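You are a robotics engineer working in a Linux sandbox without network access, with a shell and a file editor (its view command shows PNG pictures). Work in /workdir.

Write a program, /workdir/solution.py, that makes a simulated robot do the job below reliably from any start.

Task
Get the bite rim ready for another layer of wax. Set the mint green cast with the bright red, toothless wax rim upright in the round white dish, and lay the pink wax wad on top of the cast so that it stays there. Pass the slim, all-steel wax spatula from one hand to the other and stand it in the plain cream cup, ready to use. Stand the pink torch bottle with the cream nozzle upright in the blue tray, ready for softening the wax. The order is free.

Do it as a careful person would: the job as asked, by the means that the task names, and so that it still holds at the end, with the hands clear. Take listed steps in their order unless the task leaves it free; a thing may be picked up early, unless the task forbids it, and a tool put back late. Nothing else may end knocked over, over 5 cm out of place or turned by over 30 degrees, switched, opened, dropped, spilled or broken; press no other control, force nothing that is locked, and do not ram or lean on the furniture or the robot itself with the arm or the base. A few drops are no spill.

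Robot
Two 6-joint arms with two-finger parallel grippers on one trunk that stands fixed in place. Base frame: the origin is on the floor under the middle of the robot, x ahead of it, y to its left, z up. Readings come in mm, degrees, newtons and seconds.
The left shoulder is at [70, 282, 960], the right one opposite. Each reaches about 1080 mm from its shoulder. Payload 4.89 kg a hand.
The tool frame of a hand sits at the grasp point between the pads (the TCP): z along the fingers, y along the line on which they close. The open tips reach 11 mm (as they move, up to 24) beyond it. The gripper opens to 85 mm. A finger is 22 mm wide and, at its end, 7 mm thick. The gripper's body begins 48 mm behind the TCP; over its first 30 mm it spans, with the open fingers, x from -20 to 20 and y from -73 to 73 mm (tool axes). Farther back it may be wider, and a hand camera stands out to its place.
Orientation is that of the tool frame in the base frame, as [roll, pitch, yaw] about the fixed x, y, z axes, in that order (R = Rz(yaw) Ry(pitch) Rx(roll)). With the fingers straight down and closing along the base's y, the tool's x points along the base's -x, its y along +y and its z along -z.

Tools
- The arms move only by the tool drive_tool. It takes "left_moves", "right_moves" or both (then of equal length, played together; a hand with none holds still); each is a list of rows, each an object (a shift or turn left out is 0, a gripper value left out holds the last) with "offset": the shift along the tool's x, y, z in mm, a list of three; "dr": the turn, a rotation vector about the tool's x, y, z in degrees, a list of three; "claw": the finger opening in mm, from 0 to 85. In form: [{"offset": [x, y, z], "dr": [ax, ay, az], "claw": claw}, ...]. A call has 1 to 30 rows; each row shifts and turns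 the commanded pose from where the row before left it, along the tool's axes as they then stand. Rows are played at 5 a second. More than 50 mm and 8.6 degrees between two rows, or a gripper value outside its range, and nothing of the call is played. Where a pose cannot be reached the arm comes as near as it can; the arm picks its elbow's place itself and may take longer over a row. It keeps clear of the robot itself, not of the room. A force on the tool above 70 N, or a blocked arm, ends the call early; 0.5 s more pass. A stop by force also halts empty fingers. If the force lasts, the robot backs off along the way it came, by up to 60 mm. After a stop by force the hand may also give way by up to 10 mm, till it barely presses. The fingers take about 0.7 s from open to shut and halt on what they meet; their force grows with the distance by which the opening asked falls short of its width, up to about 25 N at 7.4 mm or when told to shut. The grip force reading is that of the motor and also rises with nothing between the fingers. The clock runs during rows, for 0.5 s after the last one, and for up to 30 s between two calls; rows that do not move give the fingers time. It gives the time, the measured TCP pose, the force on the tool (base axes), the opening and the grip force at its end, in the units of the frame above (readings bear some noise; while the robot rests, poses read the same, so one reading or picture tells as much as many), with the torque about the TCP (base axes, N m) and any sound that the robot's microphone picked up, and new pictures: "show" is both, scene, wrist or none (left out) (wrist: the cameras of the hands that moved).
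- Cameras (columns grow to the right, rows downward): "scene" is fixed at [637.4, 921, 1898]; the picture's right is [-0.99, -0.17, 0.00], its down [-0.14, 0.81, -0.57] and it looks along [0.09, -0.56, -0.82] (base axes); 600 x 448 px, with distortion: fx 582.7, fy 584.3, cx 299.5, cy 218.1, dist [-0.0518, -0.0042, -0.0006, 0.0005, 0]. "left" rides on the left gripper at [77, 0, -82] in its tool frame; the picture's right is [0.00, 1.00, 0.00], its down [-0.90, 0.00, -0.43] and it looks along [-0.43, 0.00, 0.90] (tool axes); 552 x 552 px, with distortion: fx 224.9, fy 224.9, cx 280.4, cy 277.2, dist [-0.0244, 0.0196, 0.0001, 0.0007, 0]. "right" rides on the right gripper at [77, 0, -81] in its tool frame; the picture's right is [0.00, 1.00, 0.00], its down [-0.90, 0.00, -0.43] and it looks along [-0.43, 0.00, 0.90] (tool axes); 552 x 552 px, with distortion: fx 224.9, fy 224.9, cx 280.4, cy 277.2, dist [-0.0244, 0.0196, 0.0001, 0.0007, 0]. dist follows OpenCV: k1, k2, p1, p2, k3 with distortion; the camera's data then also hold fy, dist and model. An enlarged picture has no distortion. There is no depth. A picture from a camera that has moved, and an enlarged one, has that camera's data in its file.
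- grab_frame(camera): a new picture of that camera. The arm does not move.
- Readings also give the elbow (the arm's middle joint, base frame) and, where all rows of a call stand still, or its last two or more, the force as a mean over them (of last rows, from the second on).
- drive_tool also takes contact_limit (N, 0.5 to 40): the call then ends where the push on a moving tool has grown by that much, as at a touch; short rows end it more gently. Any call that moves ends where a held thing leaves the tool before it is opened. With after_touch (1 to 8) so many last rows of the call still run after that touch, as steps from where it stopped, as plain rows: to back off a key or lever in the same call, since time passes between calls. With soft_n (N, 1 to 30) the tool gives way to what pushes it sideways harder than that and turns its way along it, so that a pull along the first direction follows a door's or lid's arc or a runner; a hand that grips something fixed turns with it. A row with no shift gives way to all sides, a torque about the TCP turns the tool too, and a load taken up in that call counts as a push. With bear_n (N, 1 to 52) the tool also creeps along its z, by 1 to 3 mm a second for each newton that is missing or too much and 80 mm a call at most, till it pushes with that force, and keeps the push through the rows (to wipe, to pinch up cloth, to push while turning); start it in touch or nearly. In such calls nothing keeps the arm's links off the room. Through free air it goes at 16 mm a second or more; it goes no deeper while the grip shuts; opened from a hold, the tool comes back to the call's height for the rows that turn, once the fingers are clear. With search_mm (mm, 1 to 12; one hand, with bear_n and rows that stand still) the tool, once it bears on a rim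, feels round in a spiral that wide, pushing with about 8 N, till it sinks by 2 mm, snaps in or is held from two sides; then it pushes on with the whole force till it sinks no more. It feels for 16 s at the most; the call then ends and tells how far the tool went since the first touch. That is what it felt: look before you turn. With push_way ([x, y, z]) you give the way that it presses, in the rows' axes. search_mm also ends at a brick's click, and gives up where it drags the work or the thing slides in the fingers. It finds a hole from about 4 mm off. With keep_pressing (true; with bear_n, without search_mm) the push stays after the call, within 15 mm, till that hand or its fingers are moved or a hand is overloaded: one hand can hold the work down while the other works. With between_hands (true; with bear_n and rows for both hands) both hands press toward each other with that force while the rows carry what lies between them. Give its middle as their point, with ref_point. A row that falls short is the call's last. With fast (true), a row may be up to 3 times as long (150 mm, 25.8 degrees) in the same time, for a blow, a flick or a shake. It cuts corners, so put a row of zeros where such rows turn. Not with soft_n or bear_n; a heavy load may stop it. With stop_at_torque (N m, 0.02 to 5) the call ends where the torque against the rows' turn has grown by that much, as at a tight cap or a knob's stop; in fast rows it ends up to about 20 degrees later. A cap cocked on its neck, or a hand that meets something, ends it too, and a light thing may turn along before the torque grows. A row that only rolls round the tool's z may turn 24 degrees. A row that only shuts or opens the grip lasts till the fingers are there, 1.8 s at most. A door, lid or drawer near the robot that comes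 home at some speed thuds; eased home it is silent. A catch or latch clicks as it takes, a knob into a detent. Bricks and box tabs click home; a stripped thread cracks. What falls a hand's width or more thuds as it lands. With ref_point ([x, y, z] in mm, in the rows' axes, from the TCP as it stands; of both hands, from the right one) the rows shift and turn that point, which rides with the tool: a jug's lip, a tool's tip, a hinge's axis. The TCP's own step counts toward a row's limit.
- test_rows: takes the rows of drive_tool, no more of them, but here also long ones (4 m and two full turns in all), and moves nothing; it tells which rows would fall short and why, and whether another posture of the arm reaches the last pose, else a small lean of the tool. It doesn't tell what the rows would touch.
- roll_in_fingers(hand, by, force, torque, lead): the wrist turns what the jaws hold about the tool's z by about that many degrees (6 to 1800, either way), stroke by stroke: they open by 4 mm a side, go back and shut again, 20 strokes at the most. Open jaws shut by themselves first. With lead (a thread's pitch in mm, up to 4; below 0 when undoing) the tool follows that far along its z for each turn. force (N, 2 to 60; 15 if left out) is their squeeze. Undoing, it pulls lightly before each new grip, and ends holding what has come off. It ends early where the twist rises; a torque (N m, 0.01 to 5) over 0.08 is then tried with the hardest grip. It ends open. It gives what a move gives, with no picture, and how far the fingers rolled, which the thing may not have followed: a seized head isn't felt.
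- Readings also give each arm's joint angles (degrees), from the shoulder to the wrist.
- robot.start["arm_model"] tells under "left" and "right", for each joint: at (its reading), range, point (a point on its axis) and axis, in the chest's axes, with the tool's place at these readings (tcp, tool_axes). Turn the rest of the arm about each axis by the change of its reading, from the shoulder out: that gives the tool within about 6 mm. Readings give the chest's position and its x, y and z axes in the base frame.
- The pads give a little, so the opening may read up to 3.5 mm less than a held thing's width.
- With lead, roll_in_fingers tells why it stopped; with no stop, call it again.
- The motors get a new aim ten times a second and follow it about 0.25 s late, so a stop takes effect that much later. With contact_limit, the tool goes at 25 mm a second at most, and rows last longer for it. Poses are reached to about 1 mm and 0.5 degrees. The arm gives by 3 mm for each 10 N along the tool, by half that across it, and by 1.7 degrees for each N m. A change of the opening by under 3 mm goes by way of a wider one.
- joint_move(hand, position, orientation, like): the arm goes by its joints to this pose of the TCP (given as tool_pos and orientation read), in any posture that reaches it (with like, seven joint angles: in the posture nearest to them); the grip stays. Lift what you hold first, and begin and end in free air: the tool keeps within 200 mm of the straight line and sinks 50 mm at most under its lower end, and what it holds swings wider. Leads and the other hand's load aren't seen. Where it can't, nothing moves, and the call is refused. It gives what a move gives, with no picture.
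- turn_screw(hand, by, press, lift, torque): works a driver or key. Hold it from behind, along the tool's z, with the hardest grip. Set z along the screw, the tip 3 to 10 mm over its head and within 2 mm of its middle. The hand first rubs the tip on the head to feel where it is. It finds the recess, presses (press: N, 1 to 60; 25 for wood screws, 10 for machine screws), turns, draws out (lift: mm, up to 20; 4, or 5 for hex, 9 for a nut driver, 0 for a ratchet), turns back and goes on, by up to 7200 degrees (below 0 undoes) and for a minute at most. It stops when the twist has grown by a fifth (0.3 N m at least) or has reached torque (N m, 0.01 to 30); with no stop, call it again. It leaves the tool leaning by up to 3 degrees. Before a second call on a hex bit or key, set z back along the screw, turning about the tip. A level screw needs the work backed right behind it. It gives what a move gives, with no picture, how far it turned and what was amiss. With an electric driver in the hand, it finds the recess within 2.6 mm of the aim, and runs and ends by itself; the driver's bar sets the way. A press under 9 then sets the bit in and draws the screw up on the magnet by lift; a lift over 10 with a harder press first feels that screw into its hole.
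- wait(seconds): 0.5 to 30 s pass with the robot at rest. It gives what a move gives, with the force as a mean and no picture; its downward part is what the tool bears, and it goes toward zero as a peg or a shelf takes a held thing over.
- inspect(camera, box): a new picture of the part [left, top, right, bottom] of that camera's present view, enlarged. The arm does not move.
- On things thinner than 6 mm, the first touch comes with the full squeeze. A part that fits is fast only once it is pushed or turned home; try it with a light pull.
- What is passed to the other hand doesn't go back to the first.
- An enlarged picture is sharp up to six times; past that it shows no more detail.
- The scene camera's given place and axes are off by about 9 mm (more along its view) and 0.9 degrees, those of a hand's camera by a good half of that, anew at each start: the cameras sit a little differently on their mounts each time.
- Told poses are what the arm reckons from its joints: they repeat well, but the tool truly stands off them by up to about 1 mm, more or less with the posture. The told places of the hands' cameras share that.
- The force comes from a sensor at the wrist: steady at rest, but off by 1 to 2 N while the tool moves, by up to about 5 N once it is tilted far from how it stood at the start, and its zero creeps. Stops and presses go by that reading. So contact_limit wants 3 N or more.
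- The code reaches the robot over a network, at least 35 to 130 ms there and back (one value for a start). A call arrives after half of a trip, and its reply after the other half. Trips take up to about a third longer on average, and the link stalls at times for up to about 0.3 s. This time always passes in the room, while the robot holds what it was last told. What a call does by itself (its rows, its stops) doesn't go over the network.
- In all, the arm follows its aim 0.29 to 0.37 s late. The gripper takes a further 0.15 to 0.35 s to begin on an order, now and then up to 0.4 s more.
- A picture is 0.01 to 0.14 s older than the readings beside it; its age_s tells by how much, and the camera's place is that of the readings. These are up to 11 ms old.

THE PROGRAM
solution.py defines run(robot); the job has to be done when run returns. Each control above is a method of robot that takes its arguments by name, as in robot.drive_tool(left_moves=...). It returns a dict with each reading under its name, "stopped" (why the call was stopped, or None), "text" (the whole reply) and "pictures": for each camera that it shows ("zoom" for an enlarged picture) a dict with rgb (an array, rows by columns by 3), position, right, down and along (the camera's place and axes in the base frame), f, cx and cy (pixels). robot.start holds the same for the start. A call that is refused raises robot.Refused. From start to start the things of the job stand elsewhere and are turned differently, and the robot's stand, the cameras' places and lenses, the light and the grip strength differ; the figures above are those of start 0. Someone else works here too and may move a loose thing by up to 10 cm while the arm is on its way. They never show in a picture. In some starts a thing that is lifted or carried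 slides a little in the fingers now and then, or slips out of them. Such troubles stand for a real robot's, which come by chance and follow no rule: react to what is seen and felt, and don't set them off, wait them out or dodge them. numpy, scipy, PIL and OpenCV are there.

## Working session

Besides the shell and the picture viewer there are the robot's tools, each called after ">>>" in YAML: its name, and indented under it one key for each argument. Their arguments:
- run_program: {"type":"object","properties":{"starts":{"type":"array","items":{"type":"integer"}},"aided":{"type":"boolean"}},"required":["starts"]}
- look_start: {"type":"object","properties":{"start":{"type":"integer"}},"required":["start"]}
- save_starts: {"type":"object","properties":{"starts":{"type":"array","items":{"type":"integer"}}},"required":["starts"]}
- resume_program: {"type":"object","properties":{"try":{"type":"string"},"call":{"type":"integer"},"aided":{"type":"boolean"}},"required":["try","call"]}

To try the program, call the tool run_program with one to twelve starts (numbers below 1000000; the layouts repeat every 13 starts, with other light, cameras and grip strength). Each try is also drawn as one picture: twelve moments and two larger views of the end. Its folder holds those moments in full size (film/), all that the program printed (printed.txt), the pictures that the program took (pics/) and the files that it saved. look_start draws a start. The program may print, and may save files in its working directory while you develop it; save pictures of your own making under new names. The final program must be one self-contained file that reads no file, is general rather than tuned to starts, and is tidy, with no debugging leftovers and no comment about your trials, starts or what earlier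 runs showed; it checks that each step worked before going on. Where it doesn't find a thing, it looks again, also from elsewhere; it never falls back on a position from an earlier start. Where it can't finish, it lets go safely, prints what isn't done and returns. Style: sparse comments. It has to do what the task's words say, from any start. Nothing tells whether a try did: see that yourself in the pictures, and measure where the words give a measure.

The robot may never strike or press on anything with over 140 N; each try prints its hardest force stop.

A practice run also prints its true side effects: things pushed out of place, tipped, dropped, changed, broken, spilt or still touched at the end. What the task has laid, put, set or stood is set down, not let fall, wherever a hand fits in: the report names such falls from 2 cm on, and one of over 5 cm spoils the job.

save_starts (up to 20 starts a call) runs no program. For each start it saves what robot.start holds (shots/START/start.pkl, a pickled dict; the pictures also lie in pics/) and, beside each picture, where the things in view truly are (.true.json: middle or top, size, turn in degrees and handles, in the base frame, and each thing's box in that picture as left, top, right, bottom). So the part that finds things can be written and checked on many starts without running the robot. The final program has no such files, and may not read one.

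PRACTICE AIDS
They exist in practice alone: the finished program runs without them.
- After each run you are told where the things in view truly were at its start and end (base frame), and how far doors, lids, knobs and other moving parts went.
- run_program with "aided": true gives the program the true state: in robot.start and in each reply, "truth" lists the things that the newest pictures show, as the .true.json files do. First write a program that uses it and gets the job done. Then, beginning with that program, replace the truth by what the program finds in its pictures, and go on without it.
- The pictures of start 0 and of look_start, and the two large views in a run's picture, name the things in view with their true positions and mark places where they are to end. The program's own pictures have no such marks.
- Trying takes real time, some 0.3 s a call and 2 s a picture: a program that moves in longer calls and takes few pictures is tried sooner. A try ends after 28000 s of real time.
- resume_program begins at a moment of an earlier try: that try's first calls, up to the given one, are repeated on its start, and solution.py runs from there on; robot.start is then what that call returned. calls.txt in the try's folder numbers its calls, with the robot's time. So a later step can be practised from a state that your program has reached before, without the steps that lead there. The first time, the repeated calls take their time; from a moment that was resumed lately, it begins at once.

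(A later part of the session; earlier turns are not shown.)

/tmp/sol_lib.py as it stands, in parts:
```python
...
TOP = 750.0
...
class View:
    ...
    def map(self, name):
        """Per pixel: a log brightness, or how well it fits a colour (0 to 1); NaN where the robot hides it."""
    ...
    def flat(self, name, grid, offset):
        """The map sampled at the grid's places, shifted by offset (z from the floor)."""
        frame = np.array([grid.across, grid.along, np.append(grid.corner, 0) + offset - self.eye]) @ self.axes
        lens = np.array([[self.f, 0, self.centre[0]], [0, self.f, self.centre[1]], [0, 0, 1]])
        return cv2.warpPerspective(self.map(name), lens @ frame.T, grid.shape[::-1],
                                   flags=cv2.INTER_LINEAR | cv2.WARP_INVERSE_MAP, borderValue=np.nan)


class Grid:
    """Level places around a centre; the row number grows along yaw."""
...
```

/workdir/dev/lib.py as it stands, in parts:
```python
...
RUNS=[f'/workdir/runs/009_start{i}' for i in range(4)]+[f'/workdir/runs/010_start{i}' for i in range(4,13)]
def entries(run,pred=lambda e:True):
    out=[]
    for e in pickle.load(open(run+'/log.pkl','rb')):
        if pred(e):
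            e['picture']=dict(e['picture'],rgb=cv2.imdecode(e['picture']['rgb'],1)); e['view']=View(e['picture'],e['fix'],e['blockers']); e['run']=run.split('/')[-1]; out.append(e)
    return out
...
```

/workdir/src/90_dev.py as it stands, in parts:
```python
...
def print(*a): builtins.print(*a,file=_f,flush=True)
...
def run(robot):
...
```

```bash
cd /workdir; cat src/20_motion.py src/30_looking.py
```

```text
# ---------------------------------------------------------------- moving

# A held thing: its foot and the spheres of its outline in the tool frame, its yaw against the hand's, its width.
Load = namedtuple("Load", "name foot turn spheres width")


def cheapest(options, surcharge):
    """Of the (price, option) pairs, the option that costs least with its surcharge, and that cost."""
    chosen, least = None, np.inf
    for price, option in sorted(options, key=lambda pair: pair[0]):
        if price >= least:
            break
        cost = price + surcharge(option)
        if cost < least:
            chosen, least = option, cost
    return chosen, least


def attitude(poses):
    angles = np.asarray(poses, float)[..., [4, 5, 3]] * [-1, 1, 1]
    matrices = Rotation.from_euler("yxz", angles.reshape(-1, 3), degrees=True).as_matrix()
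    return matrices.reshape(angles.shape + (3,)) @ DOWN


def pose_with(point, angles, in_tool):
    """The pose with these angles that brings the spot in_tool to the point."""
    pose = np.r_[point, angles].astype(float)
    return shifted(pose, -attitude(pose) @ in_tool)


def shifted(pose, shift):
    return pose + np.r_[shift, 0, 0, 0]


def raised(pose, height):
    return shifted(pose, [0, 0, height])


def backed(pose, distance):
    return shifted(pose, -distance * attitude(pose)[:, 2])


def between(waypoints, step, turn=8.0):
    poses = [waypoints[0]]
    for a, b in zip(waypoints, waypoints[1:]):
        count = np.ceil(max(np.linalg.norm((b - a)[:3]) / step, np.abs(b - a)[3:].sum() / turn) - 1e-3)
        poses.extend(np.linspace(a, b, int(count) + 1)[1:])
    return np.array(poses)


def in_base(poses, spheres):
    centres = poses[..., None, :3] + spheres[:, :3] @ np.swapaxes(attitude(poses), -1, -2)
    return np.concatenate([centres, np.broadcast_to(spheres[:, 3:], centres.shape[:-1] + (1,))], -1)


def arm_at(sign, poses):
    """For each pose the spheres of wrist and forearm, and how far (in mm or degrees) the arm is from its limits."""
    axes = attitude(poses)
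    shoulder = np.array([60.0, 420 * sign, 960])
    wrist = poses[:, :3] - 242 * axes[..., 2] - shoulder
    bearing = np.degrees(np.arctan2(wrist[:, 1], wrist[:, 0])
                         + sign * np.arcsin(134 / np.maximum(np.hypot(wrist[:, 0], wrist[:, 1]), 134)))
    ahead, aside = heading(bearing), heading(bearing + 90)
    link = np.cross(aside, axes[..., 2])
    bend = np.linalg.norm(link, axis=1)
    knuckle = wrist + 100 * link / bend[:, None]
    far, high = (knuckle * ahead).sum(1), knuckle[:, 2]
    span = np.hypot(far, high)
    rise = np.arctan2(high, far) + np.arccos(np.clip((span ** 2 + 425 ** 2 - 392 ** 2) / (850 * span), -1, 1))
    elbow = 425 * (ahead * np.cos(rise)[:, None] + np.outer(np.sin(rise), [0, 0, 1]))
    outer = knuckle + 127 * sign * aside
    centres = [wrist, knuckle, (knuckle + outer) / 2] + [outer + k * (elbow - outer) for k in np.linspace(0, 1, 6)]
    spheres = np.concatenate([shoulder + np.stack(centres, 1), np.full((len(poses), len(centres), 1), 52.0)], -1)
    roll = np.degrees(np.arctan2((link * axes[..., 1]).sum(1), (link * axes[..., 0]).sum(1)))
    roll = wrap(roll - (poses[:, 3] - bearing)) + poses[:, 3] - bearing
    return spheres, np.min([808 - span, span - 200, 168 - np.abs(roll), 100 * (bend - 0.35)], 0)


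class Hand:
    """One arm with its gripper and camera."""

    def __init__(self, robot, readings, side):
        self.robot, self.readings, self.side = robot, readings, side
        self.sign = 1 if side == "left" else -1
        self.yaw, self.load, self.fix = 0.0, None, np.zeros(6)
        self.first_picture, self.first_pose = robot.start["pictures"][side], self.pose

    @property
    def pose(self):
        axes = Rotation.from_euler("xyz", self.readings[self.side + "_orientation"], degrees=True).as_matrix()
        back, lean, yaw = Rotation.from_matrix(axes @ DOWN).as_euler("yxz", degrees=True)
        return np.r_[self.readings[self.side + "_tool_pos"], self.yaw + wrap(yaw - self.yaw), -back, lean]

    @property
    def opening(self):
        return self.readings[self.side + "_opening"]

    def holds(self, width):
        return self.readings[self.side + "_grasp_force"] > 3 and self.opening > max(0.6 * width - 2, 0.8)

    def spheres(self, poses=None, opening=None, loaded=True):
        """Hand, load and arm as spheres in the base frame, and the arm's slack, for each of the poses."""
        poses = np.atleast_2d(self.pose if poses is None else poses)
        own = hand_spheres(self.opening if opening is None else opening)
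        if self.load and loaded:
            own = np.vstack([own, self.load.spheres])
        arm, slack = arm_at(self.sign, poses)
        return np.concatenate([in_base(poses, own), arm], 1), slack

    def camera(self):
        """The camera as it stands now, without a picture."""
        first, turn = self.first_picture, attitude(self.pose) @ attitude(self.first_pose).T
        return View({**first, **{axis: turn @ first[axis] for axis in ("right", "down", "along")},
                     "position": self.pose[:3] + turn @ (first["position"] - self.first_pose[:3])}, self.fix)

    def play(self, rows, **options):
        reply = self.robot.drive_tool(**{self.side + "_moves": rows}, **options)
        self.readings.update(reply)
        self.yaw = self.pose[3]
        return reply["stopped"]

    def follow(self, waypoints, step, claw=None, **options):
        """Drives through the waypoints; returns why the move was stopped, if it was."""
        poses = between([self.pose, *waypoints], step)
        axes = attitude(poses)
        rows = [{"offset": (axes[i].T @ (poses[i + 1] - poses[i])[:3]).tolist(),
                 "dr": Rotation.from_matrix(axes[i].T @ axes[i + 1]).as_rotvec(degrees=True).tolist()}
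                for i in range(len(poses) - 1)] + [{"offset": [0, 0, 0]}]
        if claw is not None:
            rows[0]["claw"] = float(claw)
        for first in range(0, len(rows), 30):
            aim = poses[min(first + 30, len(poses) - 1)]
            self.yaw = (self.yaw + aim[3]) / 2
            stopped = self.play(rows[first:first + 30], **options)
            if self.load and not self.holds(self.load.width):
                raise Trouble(f"the {self.load.name} slipped from the {self.side} hand")
            if stopped:
                return stopped
            if np.abs(self.pose - aim).max() > 8:
                raise Trouble(f"the {self.side} arm fell short of its aim")
        return None

    def go(self, *waypoints, step=45, claw=None):
        stopped = self.follow(waypoints, min(step, 28) if self.load else step, claw)
        if stopped:
            raise Trouble(f"the {self.side} arm was stopped: {stopped}")

    def feel(self, goal, step=8, limit=4):
        """A slow straight move that ends at a touch; returns whether there was one."""
        return self.follow([goal], step, contact_limit=limit) is not None

    def grip(self, opening):
        self.play([{"claw": float(np.clip(opening, 0, 85))}, {"offset": [0, 0, 0]}])

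    def let_go(self, room):
        self.load = None
        self.grip(self.opening + room)


class Bench:
    """What is known of the bench and its things, and the ways between them."""

    def __init__(self, hands):
        self.hands, self.origin, self.places = hands, None, {}

    def other(self, hand):
        return next(other for other in self.hands if other is not hand)

    def prism(self, name):
        x, y, z, yaw = self.places[name]
        half_x, half_y, radius, height = SIZE[name]
        if name == "spatula" and z > TOP + 4:
            half_x, radius, height = 0, 60, 165
        return x, y, yaw, half_x, half_y, radius, TOP, z + height

    def prisms(self, skip=()):
        skip = set(skip) | {hand.load.name for hand in self.hands if hand.load}
        table = [] if "table" in skip else [(self.origin[0], 0, 0, 280, 2000, 0, 0, TOP)]
        return furniture(self.origin) + table + [self.prism(name) for name in self.places if name not in skip]

    def gaps(self, hand, poses, opening=None, skip=()):
        """For each pose, how far the arm is from everything else; -inf where it cannot take the pose."""
        spheres, slack = hand.spheres(poses, opening, "load" not in skip)
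        gaps = (distance_to_prisms(spheres[..., :3], self.prisms(skip)) - spheres[..., 3]).min(1)
        if "arm" not in skip:
            other = self.other(hand).spheres()[0][0]
            apart = cdist(spheres[..., :3].reshape(-1, 3), other[:, :3]) - other[:, 3]
            gaps = np.minimum(gaps, (apart.min(1).reshape(len(gaps), -1) - spheres[..., 3]).min(1) / 2)
        return np.where(slack > 0, np.minimum(gaps, 16 + slack / 2), -np.inf)

    def risk(self, hand, waypoints, opening=None, skip=()):
        gap = self.gaps(hand, between(waypoints, 15), opening, skip).min()
        return 200 * ramp(gap, 25, 0) ** 2 if gap > 1 else np.inf

    def route(self, hand, goal, opening=None):
        """Two waypoints on the way to the goal: high for an empty hand, low and over the worktop with a load."""
        start = hand.pose
        aside = heading(np.degrees(np.arctan2(*(goal - start)[1::-1])) + 90)
        bends = [k * aside for k in (0, 50, -50, 100, -100, 160, -160)] + [np.array([-90, 0, 0])]
        plans = []
        for lift, bend, share in itertools.product((0, 15, 30, 55, 90, 130, 190), bends, (0, 0.15, 0.35)):
            vias = [np.r_[(near + share * (far - near))[:3] + bend, near[3:]] for near, far in ((start, goal), (goal, start))]
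            for via in vias:
                via[2] = max(via[2], min(start[2], goal[2]) + lift)
            poses = between([start, *vias, goal], 14, 6)
            steps = np.r_[0, np.linalg.norm(np.diff(poses, axis=0), axis=1)]
            if hand.load:
                foot = in_base(poses, np.append(hand.load.foot, 0)[None])[:, 0, :3]
                price = 1 + (foot[:, 2] - TOP) / 30 + 20 * ~on_worktop(foot, self.origin, 30)
            else:
                price = 1 + 3 * ramp(poses[:, 2], 930, 860)
            plans.append((steps @ price, (vias, poses, steps)))
        least = min(1, self.gaps(hand, start, opening)[0] - 1.5)

        def risk(plan):
            gaps = self.gaps(hand, plan[1], opening)
            return 60 * plan[2] @ ramp(gaps, 18 if hand.load else 30, 0) ** 2 if (gaps[1:] > least).all() else np.inf

        plan, _ = cheapest(plans, risk)
        if plan is None:
            raise Trouble(f"no free way for the {hand.side} hand")
        return plan[0]

    def move(self, hand, goal, opening=None):
        widest = None if opening is None else max(opening, hand.opening)
        hand.go(*self.route(hand, goal, widest), goal, claw=opening)

    def park(self, hand):
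        rest = np.array([540, 400 * hand.sign, 1070, -50 * hand.sign, 38, 0], float)
        if not hand.load and np.abs(hand.pose - rest).max() > 10:
            self.move(hand, rest, 85)


# ---------------------------------------------------------------- finding

class Eyes:
    """Finds the bench and its things with the two hand cameras."""

    def __init__(self, robot, bench):
        self.robot, self.bench = robot, bench

    def view(self, hand, centre=None, radius=0, height=0, load_hides=True):
        """A new picture, whole or enlarged about a spot; None if that spot is out of sight."""
        camera = hand.camera()
        size = np.array(camera.picture["rgb"].shape[1::-1])
        low, high = np.zeros(2), size
        if centre is not None:
            pixels = camera.pixel(centre[:3] + list(itertools.product((-radius, radius), (-radius, radius), (0, height))))
            middle = camera.pixel(centre[:3] + [0, 0, height / 2])
            if (middle < 10).any() or (middle > size - 10).any():
                return None
            half = np.clip(np.abs(pixels - middle).max(), 46, size.min() / 2)
            low = np.clip(middle - half, 0, size - 2 * half)
            high = low + 2 * half
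        reply = self.robot.inspect(camera=hand.side, box=[int(edge) for edge in (*low, *high)])
        blockers = np.vstack([each.spheres(loaded=load_hides)[0][0] for each in self.bench.hands])
        return View(reply["pictures"]["zoom"], hand.fix, blockers)

    def find_bench(self):
        for x, y, tilt in ((610, 200, 20), (570, 280, 10), (610, 130, 30)):
            views = []
            for hand in self.bench.hands:
                pose = np.array([x, y * hand.sign + 40, 1070, 0, tilt, 0], float)
                hand.go(pose, claw=85)
            views = [self.view(hand) for hand in self.bench.hands]
            self.bench.origin, score = find_bench(views)
            if score > 0.1:
                return views
        raise Trouble("the bench is not in sight")

    def calibrate(self, hand):
        """Measures how the camera sits on the hand, from three views of the mat."""
        mat = np.r_[self.bench.origin + [70, -20], TOP]
        self.bench.park(self.bench.other(hand))
        views = []
        for aside, yaw in ((-50, 0), (90, 0), (20, -60)):
            yaw *= hand.sign
            pose = np.r_[mat + [0, aside * hand.sign, 195] - 135 * heading(yaw), yaw, 18, 0]
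            while self.bench.gaps(hand, pose)[0] < 25 and pose[0] > 450:
                pose[:2] += [-8, 3 * hand.sign]
            self.bench.move(hand, pose)
            views.append(self.view(hand, mat - [20, 0, 0], 115))
        hand.fix, agreeing = calibrate(views, mat)
        return agreeing, views
```

```bash
cd /workdir; cat src/40_job.py src/90_dev.py; cat dev/lib.py dev/t8.py dev/show.py
```

```text
# ---------------------------------------------------------------- the job

HOVER, NEAR = 90, 38
ROD, STICK_OUT, SLOPE = 165, 132, 40
HOMES = {"torch": "tray", "cast": "dish", "wad": "cast", "spatula": "cup"}
# Where a thing's foot comes to rest, from the foot of what takes it and in that one's axes.
SEAT = {"tray": (0, 0, 4), "dish": (0, 0, 4), "cast": (-3, -3, 17), "cup": (0, 0, 5)}
# How far the hand goes past a home, so that its camera sees it beside the load.
PEEK = {"tray": 10, "dish": 30, "cast": 50, "cup": 0}
Grasp = namedtuple("Grasp", "hand pose opening load")


def rod_load(held_at, length, hang):
    """The spatula, held at that length from its foot; it hangs plumb when the hand is tilted by hang."""
    down = attitude([0, 0, 0, 0, hang, 0]).T @ [0, 0, -1]
    foot = held_at + length * down
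    centres = foot - np.outer(np.linspace(3, ROD - 3, 14), down)
    return Load("spatula", foot, hang, np.column_stack([centres, np.full(14, 3.0)]), 5)


def solid_load(name, place, pose, width):
    half_x, half_y, radius, height = SIZE[name]
    ball = min(15, height / 2)
    ring = outline(half_x, half_y, radius - ball)[::2]
    centres = [(x, y, z) for z in np.linspace(ball, height - ball, int(np.ceil(height / 32))) for x, y in ring]
    axes, foot = attitude(pose), place[:3] - pose[:3]
    spheres = np.column_stack([(turned(centres, place[3]) + foot) @ axes, np.full(len(centres), ball)])
    return Load(name, foot @ axes, place[3] - pose[3], spheres, width)


def yaws_like(yaw, period):
    return np.arange(yaw % period - 360, 230, period)


def grasps(hand, name, place):
    """The ways to take a thing, each with a price."""
    def grasp(yaw, tilt, height, depth, width, opening):
        point = place[:3] + [0, 0, height + 9 * abs(np.sin(np.radians(tilt)))]
        pose = pose_with(point, [yaw, tilt, 0], [0, 0, tip_reach(width) - depth])
        return Grasp(hand, pose, opening, solid_load(name, place, pose, width))

    def pinch(yaw, tilt, lean, length):
        corner = np.array([9 * np.sign(tilt), 0, tip_reach(6) - 3])
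        pose = pose_with(place[:3] + [0, 0, 3] + (length - ROD / 2) * heading(yaw), [yaw, tilt, lean], corner)
        return Grasp(hand, pose, 36, rod_load(corner, length, 90 + tilt))

    if name == "torch":
        return [(0.2 * abs(yaw + 30 * hand.sign), grasp(yaw, 50, 61, 16, 50, 85)) for yaw in range(-100, 101, 10)]
    if name == "cast":
        return [(0.3 * abs(yaw) + abs(tilt), grasp(yaw, tilt, 18, 9, width, 85))
                for turn, width in ((0, 62), (90, 58)) for yaw in yaws_like(place[3] + turn, 180)
                for tilt in (0, 10, 20, 30)]
    if name == "wad":
        return [(0.2 * abs(yaw) + 3 * abs(tilt), grasp(yaw, tilt, 11, 5, 25, 50))
                for yaw in yaws_like(place[3], 180) for tilt in (0, 10, 20, -10)]
    # The right hand leaves the longer end for the left hand; the left one leaves it for the cup.
    length, tilts = (65, (0, 10, 20)) if hand.side == "right" else (108, (-22, -12, 0, 10))
    return [(0.1 * abs(yaw + 60 * hand.sign) + 6 * abs(lean) + abs(tilt - tilts[0]), pinch(yaw, tilt, lean, length))
            for yaw in yaws_like(place[3], 180) for lean in (0, 2.5, -2.5, 5, -5, 8, -8) for tilt in tilts]


def carried_along(pose, old, new, symmetry):
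    """The pose that stands to the new place as the given one does to the old."""
    turn = wrap(new[3] - old[3], symmetry) if symmetry else 0
    return np.r_[new[:3] + turned(pose[:3] - old[:3], turn), pose[3] + turn, pose[4:]]


class Job:
    def __init__(self, robot):
        readings = dict(robot.start)
        self.left, self.right = Hand(robot, readings, "left"), Hand(robot, readings, "right")
        self.bench = Bench((self.left, self.right))
        self.eyes = Eyes(robot, self.bench)
        self.places = self.bench.places
        self.passed = False

    def set_down_way(self, hand, load, angles):
        """The poses for setting the load down on its home (look, above, down), and their cost."""
        home = HOMES[load.name]
        place = self.places[home]
        seat = place[:3] + turned(SEAT[home], place[3])
        lift = SIZE[home][3] - SEAT[home][2] + 20
        slant = -15 if load.turn else 15
        ways = []
        for yaw in yaws_like(place[3] - load.turn, 180) if home == "cast" else range(-180, 181, 10):
            if home == "cup":
                down = pose_with(seat + slant / 3 * heading(yaw), [yaw, load.turn + slant, 0], load.foot)
            else:
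                down = pose_with(seat, [yaw, angles[1], 0], load.foot)
            above = raised(down, lift)
            ways.append((0.3 * abs(yaw - angles[0]), [shifted(above, PEEK[home] * heading(yaw)), above, down]))
        skip = ("arm", "load", "table", load.name) + {"tray": (), "cast": ("cast", "dish")}.get(home, (home,))
        return cheapest(ways, lambda way: self.bench.risk(hand, [*way, backed(way[2], HOVER)], load.width + 10, skip))

    def choose_grasp(self, name):
        def surcharge(grasp):
            risk = self.bench.risk(grasp.hand, [backed(grasp.pose, HOVER), grasp.pose, raised(grasp.pose, 25)],
                                   grasp.opening, ("arm", "table", name))
            if risk == np.inf or name == "spatula" and not self.passed:
                return risk
            return risk + self.set_down_way(grasp.hand, grasp.load, grasp.pose[3:])[1]

        hands = self.bench.hands if name != "spatula" else [self.left if self.passed else self.right]
        middle = (self.places[name][1] + self.places[HOMES[name]][1]) / 2
        grasp, _ = cheapest([(price - 0.2 * hand.sign * middle, grasp) for hand in hands
                             for price, grasp in grasps(hand, name, self.places[name])], surcharge)
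        if grasp is None:
            raise Trouble(f"no hand can take the {name} where it is")
        return grasp

    def look_again(self, name, hand, poses):
        """Finds the thing anew and corrects the poses by it."""
        old = self.places[name]
        self.eyes.locate(name, hand)
        corrected = [carried_along(pose, old, self.places[name], SYMMETRY[name]) for pose in poses]
        if np.abs(corrected[0] - poses[0]).max() > 15:
            raise Trouble(f"the {name} is not where it was last seen")
        return corrected

    def pick(self, name):
        hand, pose, opening, load = self.choose_grasp(name)
        self.bench.park(self.bench.other(hand))
        self.bench.move(hand, backed(pose, HOVER), opening)
        pose, = self.look_again(name, hand, [pose])
        hand.go(backed(pose, HOVER - 15), backed(pose, NEAR), step=15)
        pose, = self.look_again(name, hand, [pose])
        hand.go(backed(pose, NEAR - 4))
        if hand.feel(backed(pose, 6 if name == "spatula" else 0)):
            raise Trouble(f"the fingers met something on their way to the {name}")
        self.eyes.note("at grasp", hand, name)
        if name == "spatula":
            hand.grip(13)
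            if not hand.feel(raised(pose, -5), step=1.2, limit=3):
                raise Trouble("there is no worktop under the spatula")
            hand.go(raised(hand.pose, -0.2 * abs(pose[5])))
        hand.grip(0)
        if not hand.holds(load.width):
            raise Trouble(f"the fingers missed the {name}")
        hand.load = load
        hand.go(raised(hand.pose, 20), step=8)
        self.eyes.note("lifted", hand, name)

    def put(self, hand):
        name, home = hand.load.name, HOMES[hand.load.name]
        way, _ = self.set_down_way(hand, hand.load, hand.pose[3:])
        if way is None:
            raise Trouble(f"the {hand.side} hand cannot bring the {name} to the {home}")
        self.bench.move(hand, way[0])
        self.eyes.note("carried", hand, name)
        above, down = self.look_again(home, hand, way[1:])
        hand.go(above)
        touched = hand.feel(raised(down, 10)) or hand.feel(raised(down, -8), step=2, limit=3)
        print(name, "touch", touched, (hand.pose - down).round(1))
        self.eyes.note("down", hand, home)
        if name == "wad":
            hand.go(raised(hand.pose, 1))
        foot = hand.pose[:3] + attitude(hand.pose) @ hand.load.foot
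        self.places[name] = np.r_[foot[:2], self.places[home][2] + SEAT[home][2], hand.pose[3] + hand.load.turn]
        hand.let_go({"torch": 30, "spatula": 25}.get(name, 10))
        hand.go(backed(hand.pose, 35), step=10)
        hand.go(backed(hand.pose, HOVER - 35), claw=85)
        self.eyes.note("released", hand, name)

    def pass_spatula(self):
        giver, taker = self.right, self.left
        options = []
        for x, y, z in itertools.product(range(-200, 1, 40), range(-200, 201, 40), (22, 40, 60, 90)):
            foot = np.r_[self.bench.origin + [x, y], TOP + z]
            poses = (pose_with(foot, [90, giver.load.turn - 90 + SLOPE, 0], giver.load.foot),
                     pose_with(foot, [0, 0, SLOPE - 90], [0, 0, STICK_OUT]))
            options.append((0.15 * np.linalg.norm((poses[0] - giver.pose)[:2]) + 0.5 * abs(x + 100) + 2 * z, poses))
        poses, _ = cheapest(options, lambda poses: (
            self.bench.risk(giver, [poses[0], backed(poses[0], 60)], None, ("arm",))
            + self.bench.risk(taker, [backed(poses[1], HOVER), poses[1]], 40, ("arm",))))
        if poses is None:
            raise Trouble("there is no room to pass the spatula")
        self.bench.move(giver, poses[0])
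        self.bench.move(taker, backed(poses[1], HOVER), 40)
        self.eyes.note("offered", taker, "spatula")
        self.eyes.note("offered", giver, "spatula")
        if taker.feel(poses[1]):
            raise Trouble("the left hand met something on its way to the spatula")
        self.eyes.note("around", taker, "spatula")
        taker.grip(0)
        if not taker.holds(giver.load.width):
            raise Trouble("the left hand missed the spatula")
        giver.let_go(25)
        self.passed = True
        taker.load = rod_load(np.zeros(3), STICK_OUT, 0)
        giver.go(backed(giver.pose, 60), step=15)
        self.eyes.note("passed", taker, "spatula")
        self.bench.park(giver)

    def holder(self):
        return next((hand for hand in self.bench.hands if hand.load), None)

    def clear_hands(self, name):
        """After trouble: empty hands draw back, and what is not in a hand is looked for."""
        for hand in self.bench.hands:
            if hand.load and not hand.holds(hand.load.width):
                middle = in_base(hand.pose, hand.load.spheres).mean(0)
                self.places[name] = np.r_[middle[:2], TOP, hand.pose[3] + hand.load.turn * (name != "spatula")]
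                hand.load = None
            if not hand.load and hand.pose[2] < 940:
                hand.grip(max(hand.opening + 10, 36))
                hand.go(backed(hand.pose, 55), step=20)
        if not self.holder():
            self.eyes.locate(name, self.left)

    def finish(self, name):
        for _ in range(6):
            try:
                if not self.holder():
                    self.pick(name)
                if name == "spatula" and not self.passed:
                    self.pass_spatula()
                self.put(self.holder())
                return
            except Trouble as trouble:
                print(f"{name}: {trouble}")
                self.eyes.trouble()
                self.clear_hands(name)


# ================= development only
import pickle, time
import builtins
_f=open('dev.txt','w')
def print(*a): builtins.print(*a,file=_f,flush=True)
np.set_printoptions(precision=1, suppress=True, linewidth=200)
NAMES={'cast':'mint cast with wax rim','dish':'white plastic dish','spatula':'steel wax spatula','cup':'instrument cup','torch':'alcohol torch bottle','tray':'finished tray','wad':'pink wax wad'}
def true_place(T,n):
    t=T[NAMES[n]]; c=t.get('centre',t.get('top'))
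    return np.array([c[0],c[1],t['foot_top_z'][0] if 'foot_top_z' in t else 750,t['yaw']+{'cast':-90,'wad':90}.get(n,0)],float)
class Spy:
    def __init__(s,robot):
        s.r=robot; s.start=robot.start; s.Refused=robot.Refused; s.T={}; s.n=0; s.t=0; s.log=[]; s.fresh=set(); s.take(robot.start); s.tag=''
    def take(s,o):
        for t in o.get('truth') or []:
            old=s.T.get(t['name']); s.T[t['name']]=t; s.fresh.add(t['name'])
            if old is not None and t['name'] in NAMES.values():
                a,b=(np.array(x.get('centre',x.get('top'))) for x in (old,t))
                if np.abs(a-b).max()>3: print('      truth',t['name'],a,'->',b,t.get('yaw'),t.get('tilt'))
    def __getattr__(s,k):
        f=getattr(s.r,k)
        def g(**kw):
            o=f(**kw); s.n+=1; s.t=o.get('time_s',s.t)
            if k=='drive_tool':
                for h in('left','right'):
                    if h+'_moves' in kw:
                        print(f"  #{s.n} t{s.t} {h} n{len(kw[h+'_moves'])}",np.array(o[h+'_tool_pos']),np.array(o[h+'_orientation']),'F',np.array(o[h+'_wrist_force']),'open',o[h+'_opening'],o[h+'_grasp_force'],(o['stopped'] or '')[:110])
                extra=[l for l in o['text'].split('\n') if l and not l.startswith(('time_s','left_','right_','chest','left joints','right joints','stopped in','truth'))]
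                if extra: print('   TEXT',str(extra)[:400])
            s.take(o)
            return o
        return g
_view=Eyes.view
def view(self,hand,*a,**k):
    v=_view(self,hand,*a,**k)
    if v is not None:
        r=self.robot; p=dict(v.picture); p['rgb']=cv2.imencode('.png',p['rgb'])[1]
        r.log.append(dict(tag=r.tag,n=r.n,side=hand.side,picture=p,fix=hand.fix.copy(),blockers=v.blockers,truth=dict(r.T),pose=hand.pose,opening=hand.opening,places={k:x.copy() for k,x in self.bench.places.items()},origin=self.bench.origin,load=tuple(hand.load) if hand.load else None))
    return v
Eyes.view=view
def shot(self,tag,hand,name,**k):
    self.robot.tag=tag+':'+name
    p=self.bench.places[name]; hx,hy,r,h=SIZE[name]
    for hh in self.bench.hands:
        if hh.load and hh.load.name==name:
            c=in_base(hh.pose,hh.load.spheres)[:,:3]; p=c.mean(0)-[0,0,h/2]
    return self.view(hand,p,np.hypot(hx,hy)+r+15,h,**k)
def note(self,tag,hand,name):
    shot(self,tag,hand,name,load_hides=tag=='down')
    pass
    print(' NOTE',tag,name,{k:v for k,v in self.robot.T[NAMES[name]].items() if k not in('name','box','size','handles')},'tcp',hand.pose)
Eyes.note=note
def locate(self,name,hand):
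    self.robot.fresh=set(); shot(self,'own',hand,name); shot(self,'other',self.bench.other(hand),name)
    if NAMES[name] not in self.robot.fresh: self.robot.grab_frame(camera='scene')
    p=true_place(self.robot.T,name); p[2]=max(p[2],750) if name in('cast','wad') else 750
    if name=='spatula': p[2]=751
    print(' LOCATE',name,p); self.bench.places[name]=p
Eyes.locate=locate
def trouble(self):
    print('TROUBLE'); self.robot.grab_frame(camera='scene'); self.robot.tag='trouble'
    for h in self.bench.hands: self.view(h)
Eyes.trouble=trouble
def run(robot):
    spy=Spy(robot); job=Job(spy)
    try:
        spy.tag='survey'; job.eyes.find_bench()
        print('bench',job.bench.origin,true_place(spy.T,'torch')[:2]+[80,230])
        for hand in (job.right,job.left):
            spy.tag='cal'; t=time.time(); n,_=job.eyes.calibrate(hand); print('CAL',hand.side,np.round(hand.fix,2).tolist(),n,round(time.time()-t,1))
        spy.grab_frame(camera='scene')
        for n in NAMES:
            job.places[n]=true_place(spy.T,n); job.places[n][2]=751 if n in('cast','spatula') else 750
        for n in ('torch','cast','wad','spatula'):
            print('=====',n)
            job.finish(n)
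        for h in job.bench.hands: job.bench.park(h)
        for h in job.bench.hands:
            for n in HOMES: shot(job.eyes,'end',h,n)
    finally:
        pickle.dump(spy.log,open('log.pkl','wb'))
import glob,os,sys
from util import *
src=''.join(open(f).read() for f in sorted(glob.glob('/workdir/src/[0-8]*.py')))
open('/tmp/sol_lib.py','w').write(src); sys.path.insert(0,'/tmp')
from sol_lib import *
NAMES={'cast':'mint cast with wax rim','dish':'white plastic dish','spatula':'steel wax spatula','cup':'instrument cup','torch':'alcohol torch bottle','tray':'finished tray','wad':'pink wax wad'}
def true_place(T,n):
    t=T[NAMES[n]]; c=t.get('centre',t.get('top'))
    return np.array([c[0],c[1],t['foot_top_z'][0] if 'foot_top_z' in t else 750,t['yaw']+{'cast':-90,'wad':90}.get(n,0)],float)
def own_blockers(pic,opening=85):
    A=np.array([pic['right'],pic['down'],pic['along']]).T
    Ct=np.array([[0,1,0],[-.9029,0,-.4298],[-.4298,0,.9029]]).T
    R=A@Ct.T; p=pic['position']-R@[77,0,-82]
    S=hand_spheres(opening); return np.column_stack([p+S[:,:3]@R.T,S[:,3]])
RUNS=[f'/workdir/runs/009_start{i}' for i in range(4)]+[f'/workdir/runs/010_start{i}' for i in range(4,13)]
def entries(run,pred=lambda e:True):
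    out=[]
    for e in pickle.load(open(run+'/log.pkl','rb')):
        if pred(e):
            e['picture']=dict(e['picture'],rgb=cv2.imdecode(e['picture']['rgb'],1)); e['view']=View(e['picture'],e['fix'],e['blockers']); e['run']=run.split('/')[-1]; out.append(e)
    return out
def tp(e,n):
    p=true_place(e['truth'],n)
    if n in('tray','dish','cup'): p[2]=750
    return p
def overlay(e,n,place,col=(0,255,0),img=None):
    v=e['view']; img=v.picture['rgb'].copy() if img is None else img
    if n=='spatula':
        q=v.pixel(place[:3]+[0,0,3]+np.outer([-82,82],heading(place[3])))
        for x in q: cv2.circle(img,tuple(np.int32(x)),6,col,1)
    elif n in RINGS:
        r,h=RINGS[n]
        for x in v.pixel(place[:3]+[0,0,h]+r*heading(np.arange(0,360,15))): cv2.circle(img,tuple(np.int32(x)),2,col,-1)
    else:
        for z,c,poly in (MODELS[n][0],MODELS[n][-1]):
            cv2.polylines(img,[np.int32(v.pixel(turned(np.column_stack([poly,np.full(len(poly),z)]),place[3])+place[:3]))],True,col,1)
    return img
def masked(e):
    v=e['view']; img=v.picture['rgb'].copy(); h=np.isnan(v.map('green')); img[h]=img[h]*0.6+np.array([0,60,0]); return img
from lib import *
import sys,time
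from multiprocessing import Pool
tags=sys.argv[1].split(','); names=sys.argv[2].split(','); half=float(sys.argv[3]) if len(sys.argv)>3 else 25
def work(run):
    out={}
    for e in entries(run,lambda e:':' in e['tag'] and e['tag'].split(':')[0] in tags and e['tag'].split(':')[1] in names):
        n=e['tag'].split(':')[1]; t=tp(e,n)
        if n=='spatula': t[2]=751
        if np.linalg.norm(t[:2]-e['places'][n][:2])>25 and not e['load']: continue
        p,s=detect(e['view'],n,e['origin'],t[:2]+[6,-5],half,t[2])
        if p is None: r='--'
        else:
            d=p-t; d[3]=wrap(d[3],SYMMETRY[n]) if SYMMETRY[n] else 0
            r=f'{s:.2f}({d[0]:.0f},{d[1]:.0f}'+(f',{d[3]:.0f})' if SYMMETRY[n] else ')')
        out.setdefault(e['tag'],[]).append(r)
    return out
with Pool(2) as P: R=P.map(work,RUNS)
for tag in sorted({k for r in R for k in r},key=lambda k:k.split(':')[::-1]):
    print(tag); print('  ',' | '.join(' '.join(r.get(tag,['.'])) for r in R))
from lib import *
import sys
# show.py out cols cell runs(idx,) tag[,tag] [det]
out,cols,cell=sys.argv[1],int(sys.argv[2]),int(sys.argv[3]); tags=sys.argv[5].split(',')
ims=[];L=[]
for r in sys.argv[4].split(','):
    run=RUNS[int(r)] if r.isdigit() else '/workdir/runs/'+r
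    for e in entries(run,lambda e:e['tag'] in tags):
        ims.append(masked(e) if 'm' in sys.argv[6:] else e['picture']['rgb']); L.append(f"{r} {e['tag']} #{e['n']}")
sheet(ims,'/workdir/pics/'+out+'.png',cols,cell,L)
```

```bash
cd /workdir/dev; cat util.py; python3 show.py a 5 300 0,1,2,3,4,5,6,7,8,9,10,11,12 own:dish; python3 t8.py own,other dish,spatula,cast
```

```text
import pickle, glob, numpy as np, cv2
from PIL import Image, ImageDraw
np.set_printoptions(precision=1,suppress=True,linewidth=200)
def sheet(ims,out,cols,cell,labels=None):
    L=[]
    for i,a in enumerate(ims):
        if a.dtype!=np.uint8: a=np.clip(a*255,0,255).astype(np.uint8)
        im=Image.fromarray(a).convert('RGB'); s=cell/im.width; im=im.resize((int(im.width*s),int(im.height*s)),Image.LANCZOS)
        if labels: ImageDraw.Draw(im).text((3,3),str(labels[i]),fill=(255,255,0))
        L.append(im)
    h=max(i.height for i in L); W=Image.new('RGB',(cols*cell,-(-len(L)//cols)*h))
    for j,im in enumerate(L): W.paste(im,((j%cols)*cell,(j//cols)*h))
    W.save(out)
def survey(i): return pickle.load(open(glob.glob(f'/workdir/runs/005_start{i}/**/survey.pkl',recursive=True)[0],'rb'))
other:cast
   0.85(-1,0,1) 0.85(-1,0,1) 0.55(7,-9,-44) | 0.39(-9,-18,-126) 0.81(1,0,5) 0.78(2,0,3) | 0.37(-13,-17,-134) 0.38(-13,-17,-134) 0.82(0,-1,2) | 0.38(-10,-16,-178) 0.39(-10,-18,-176) 0.86(-0,1,-0) | 0.81(1,-4,4) 0.82(1,-4,2) 0.74(-0,-5,3) | 0.84(2,1,2) 0.85(2,1,1) 0.81(0,-1,-1) | 0.83(1,1,-0) 0.83(1,1,-1) 0.88(3,-1,-2) | 0.71(-3,-1,-3) 0.71(-2,-2,-4) 0.31(-2,-3,-4) | 0.40(-15,-20,-178) 0.40(-15,-20,-178) 0.81(2,2,-1) | 0.83(0,2,-1) 0.83(0,3,0) 0.75(-1,0,2) | 0.85(-1,-1,-3) 0.85(-1,-1,-5) 0.80(4,-1,3) | 0.83(2,1,-1) 0.83(2,0,1) 0.86(0,-2,-3) | 0.84(1,2,1) 0.84(1,2,1) 0.78(1,-1,-1)
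own:cast
   0.90(0,0,-0) 0.90(0,-0,-0) 0.82(1,2,-1) | 0.89(1,1,0) 0.89(1,1,-1) 0.81(2,-1,0) | 0.90(1,-2,1) 0.89(2,-2,0) 0.89(2,-3,0) | 0.63(-0,1,0) 0.63(-1,1,-2) 0.68(1,2,-1) | 0.81(1,-2,3) 0.79(1,-1,5) 0.89(2,-1,-1) | 0.87(-2,-1,1) 0.88(-2,-1,-0) 0.90(-2,-2,1) | 0.85(1,-1,0) 0.83(1,-1,-0) 0.89(0,-2,-0) | 0.85(-2,-0,2) 0.82(-2,-0,1) 0.90(-2,-1,1) | 0.90(-2,-1,-2) 0.90(-2,-0,-1) 0.88(0,0,-1) | 0.88(-3,1,0) 0.87(-3,1,-0) 0.81(-3,-0,0) | 0.88(0,0,-0) 0.64(4,3,-44) 0.88(-1,-1,-1) | 0.88(0,-2,2) 0.88(-0,-3,0) 0.87(-1,-2,1) | 0.89(1,1,1) 0.89(1,1,0) 0.85(-0,1,-3)
other:dish
   0.34(-2,-2) | 0.27(-1,1) | 0.07(-0,0) | 0.49(-1,1) | 0.16(-3,-2) | 0.20(-0,0) | 0.42(-0,1) | 0.51(-1,-1) | 0.29(2,2) | 0.36(0,-1) | 0.59(-1,-2) | 0.91(0,-1) | 0.31(0,-0)
own:dish
   0.16(0,-2) | 0.54(0,2) | 0.58(0,-2) | 1.09(-2,0) | 0.38(-1,0) | 0.67(-2,0) | 1.07(2,0) | 0.33(-1,1) | 0.51(-2,-0) | 0.20(-1,2) | 0.52(1,0) | 0.38(1,-2) | 0.43(1,-1)
other:spatula
   0.76(1,1,1) 0.59(3,2,6) | 0.64(1,10,2) 0.65(-2,7,-1) | 0.61(-4,18,2) 0.61(-1,9,0) | 0.79(2,4,0) 0.73(-0,15,0) | 0.76(-2,1,-2) 0.75(-2,1,-1) | 0.73(-4,7,-2) 0.66(-4,6,-1) | 0.80(2,8,-0) 0.78(2,8,-1) | 0.44(-1,14,2) 0.46(-5,17,-2) | 0.66(-0,3,0) 0.67(-1,8,1) | 0.75(1,14,-2) 0.73(1,15,-2) | 0.76(7,6,2) 0.66(7,6,2) | 0.54(-1,14,-0) 0.74(2,7,-0) | 0.42(3,-3,0) 0.53(2,3,0)
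own:spatula
   0.71(1,-2,0) 0.62(0,-6,-2) | 0.77(1,0,0) 0.76(1,-1,0) | 0.67(6,-22,2) 0.60(6,-28,2) | 0.79(-1,-3,-1) 0.73(-1,-0,-1) | 0.77(-0,-1,0) 0.74(-1,-1,0) | 0.68(1,0,-2) 0.71(0,1,-1) | 0.74(-1,-4,0) 0.69(-0,-2,-2) | 0.64(0,1,0) 0.55(-1,2,-2) | 0.80(-0,-1,0) 0.79(1,-1,0) | 0.68(1,-1,-2) 0.63(0,-1,-2) | 0.82(1,-1,1) 0.88(1,1,-0) | 0.62(0,-5,1) 0.53(-2,18,-4) | 0.68(2,-6,-2) 0.62(4,-29,-2)
```

View /workdir/pics/a.png

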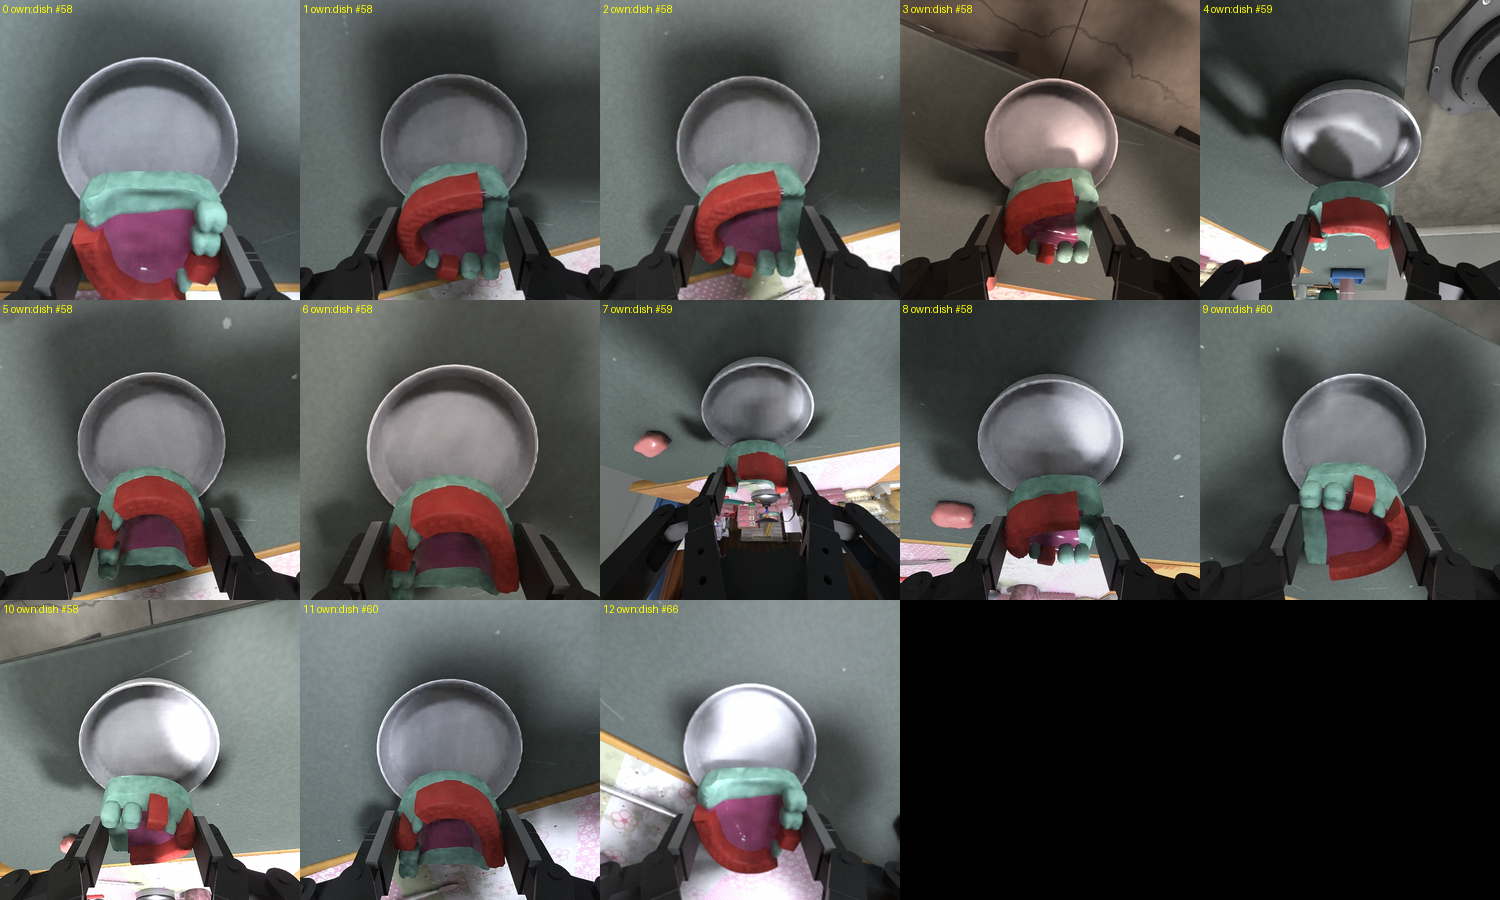

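```bash
cd /workdir/dev; cat > t9.py <<'E'
from lib import *
from multiprocessing import Pool
def work(run):
    out={'left':[],'right':[]}
    for e in entries(run,lambda e:e['origin'] is not None):
        v=e['view']; g=Grid(e['origin']+[-140,100],(120,350),6)
        a,b,gr=(v.flat(k,g,[0,0,TOP]) for k in('a','b','green'))
        ok=~np.isnan(a)
        if ok.sum()>300: out[e['side']].append((np.median(a[ok]),np.median(b[ok]),np.exp(np.median(gr[ok]))))
    s=run.split('_')[-1]
    for k,v in out.items():
        v=np.array(v); s+=f' | {k} n{len(v)} a %.2f %.2f %.2f'%tuple(np.percentile(v[:,0],[3,50,97]))+' b %.2f %.2f %.2f'%tuple(np.percentile(v[:,1],[3,50,97]))+' g %.0f %.0f'%tuple(np.percentile(v[:,2],[3,97]))
    return s
with Pool(2) as P: print('\n'.join(P.map(work,RUNS)))
E
python3 t9.py; python3 show.py a 6 250 3 survey,cal,own:torch,own:tray,own:cast,own:wad,own:spatula,own:cup,other:cast,other:wad
```

```text
start0 | left n28 a -0.18 -0.11 -0.10 b -0.00 0.00 0.15 g 77 159 | right n21 a -0.08 -0.08 -0.04 b -0.01 -0.01 -0.00 g 79 140
start1 | left n28 a -0.10 -0.10 -0.08 b -0.03 -0.02 0.01 g 63 127 | right n26 a -0.10 -0.09 -0.06 b -0.02 -0.01 -0.00 g 77 150
start2 | left n29 a -0.09 -0.08 -0.05 b -0.05 -0.04 -0.00 g 65 141 | right n21 a -0.12 -0.12 -0.09 b -0.03 -0.02 -0.01 g 93 166
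start3 | left n32 a 0.06 0.06 0.11 b -0.11 -0.10 -0.09 g 71 125 | right n26 a -0.08 -0.08 -0.05 b -0.06 -0.05 -0.03 g 68 109
start4 | left n22 a -0.10 -0.10 -0.09 b -0.03 -0.03 -0.02 g 80 133 | right n27 a -0.35 -0.08 -0.06 b -0.03 -0.02 0.34 g 93 142
start5 | left n29 a -0.08 -0.08 -0.06 b -0.05 -0.04 0.02 g 72 136 | right n22 a -0.10 -0.10 -0.07 b -0.01 -0.00 0.00 g 84 154
start6 | left n28 a -0.05 -0.04 0.03 b -0.07 -0.06 -0.05 g 67 125 | right n27 a -0.09 -0.08 -0.05 b -0.02 -0.01 -0.01 g 76 115
start7 | left n24 a -0.08 -0.08 -0.07 b -0.02 -0.02 -0.01 g 73 142 | right n34 a -0.10 -0.09 -0.07 b -0.02 -0.01 0.04 g 83 140
start8 | left n29 a -0.10 -0.09 -0.07 b -0.01 -0.01 0.05 g 61 127 | right n21 a -0.09 -0.09 -0.01 b -0.01 -0.01 0.00 g 63 145
start9 | left n23 a -0.10 -0.10 -0.08 b -0.03 -0.03 -0.02 g 71 130 | right n28 a -0.33 -0.08 -0.06 b -0.02 -0.01 0.33 g 91 152
start10 | left n28 a -0.09 -0.08 -0.07 b -0.03 -0.03 0.00 g 104 174 | right n25 a -0.08 -0.07 -0.04 b -0.04 -0.03 -0.02 g 88 156
start11 | left n22 a -0.11 -0.10 -0.09 b -0.00 0.00 0.02 g 66 136 | right n25 a -0.21 -0.03 0.01 b -0.05 -0.04 0.23 g 107 150
start12 | left n29 a -0.10 -0.09 -0.07 b -0.01 -0.01 0.00 g 92 142 | right n29 a -0.09 -0.08 -0.07 b -0.01 0.00 0.05 g 96 135
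```

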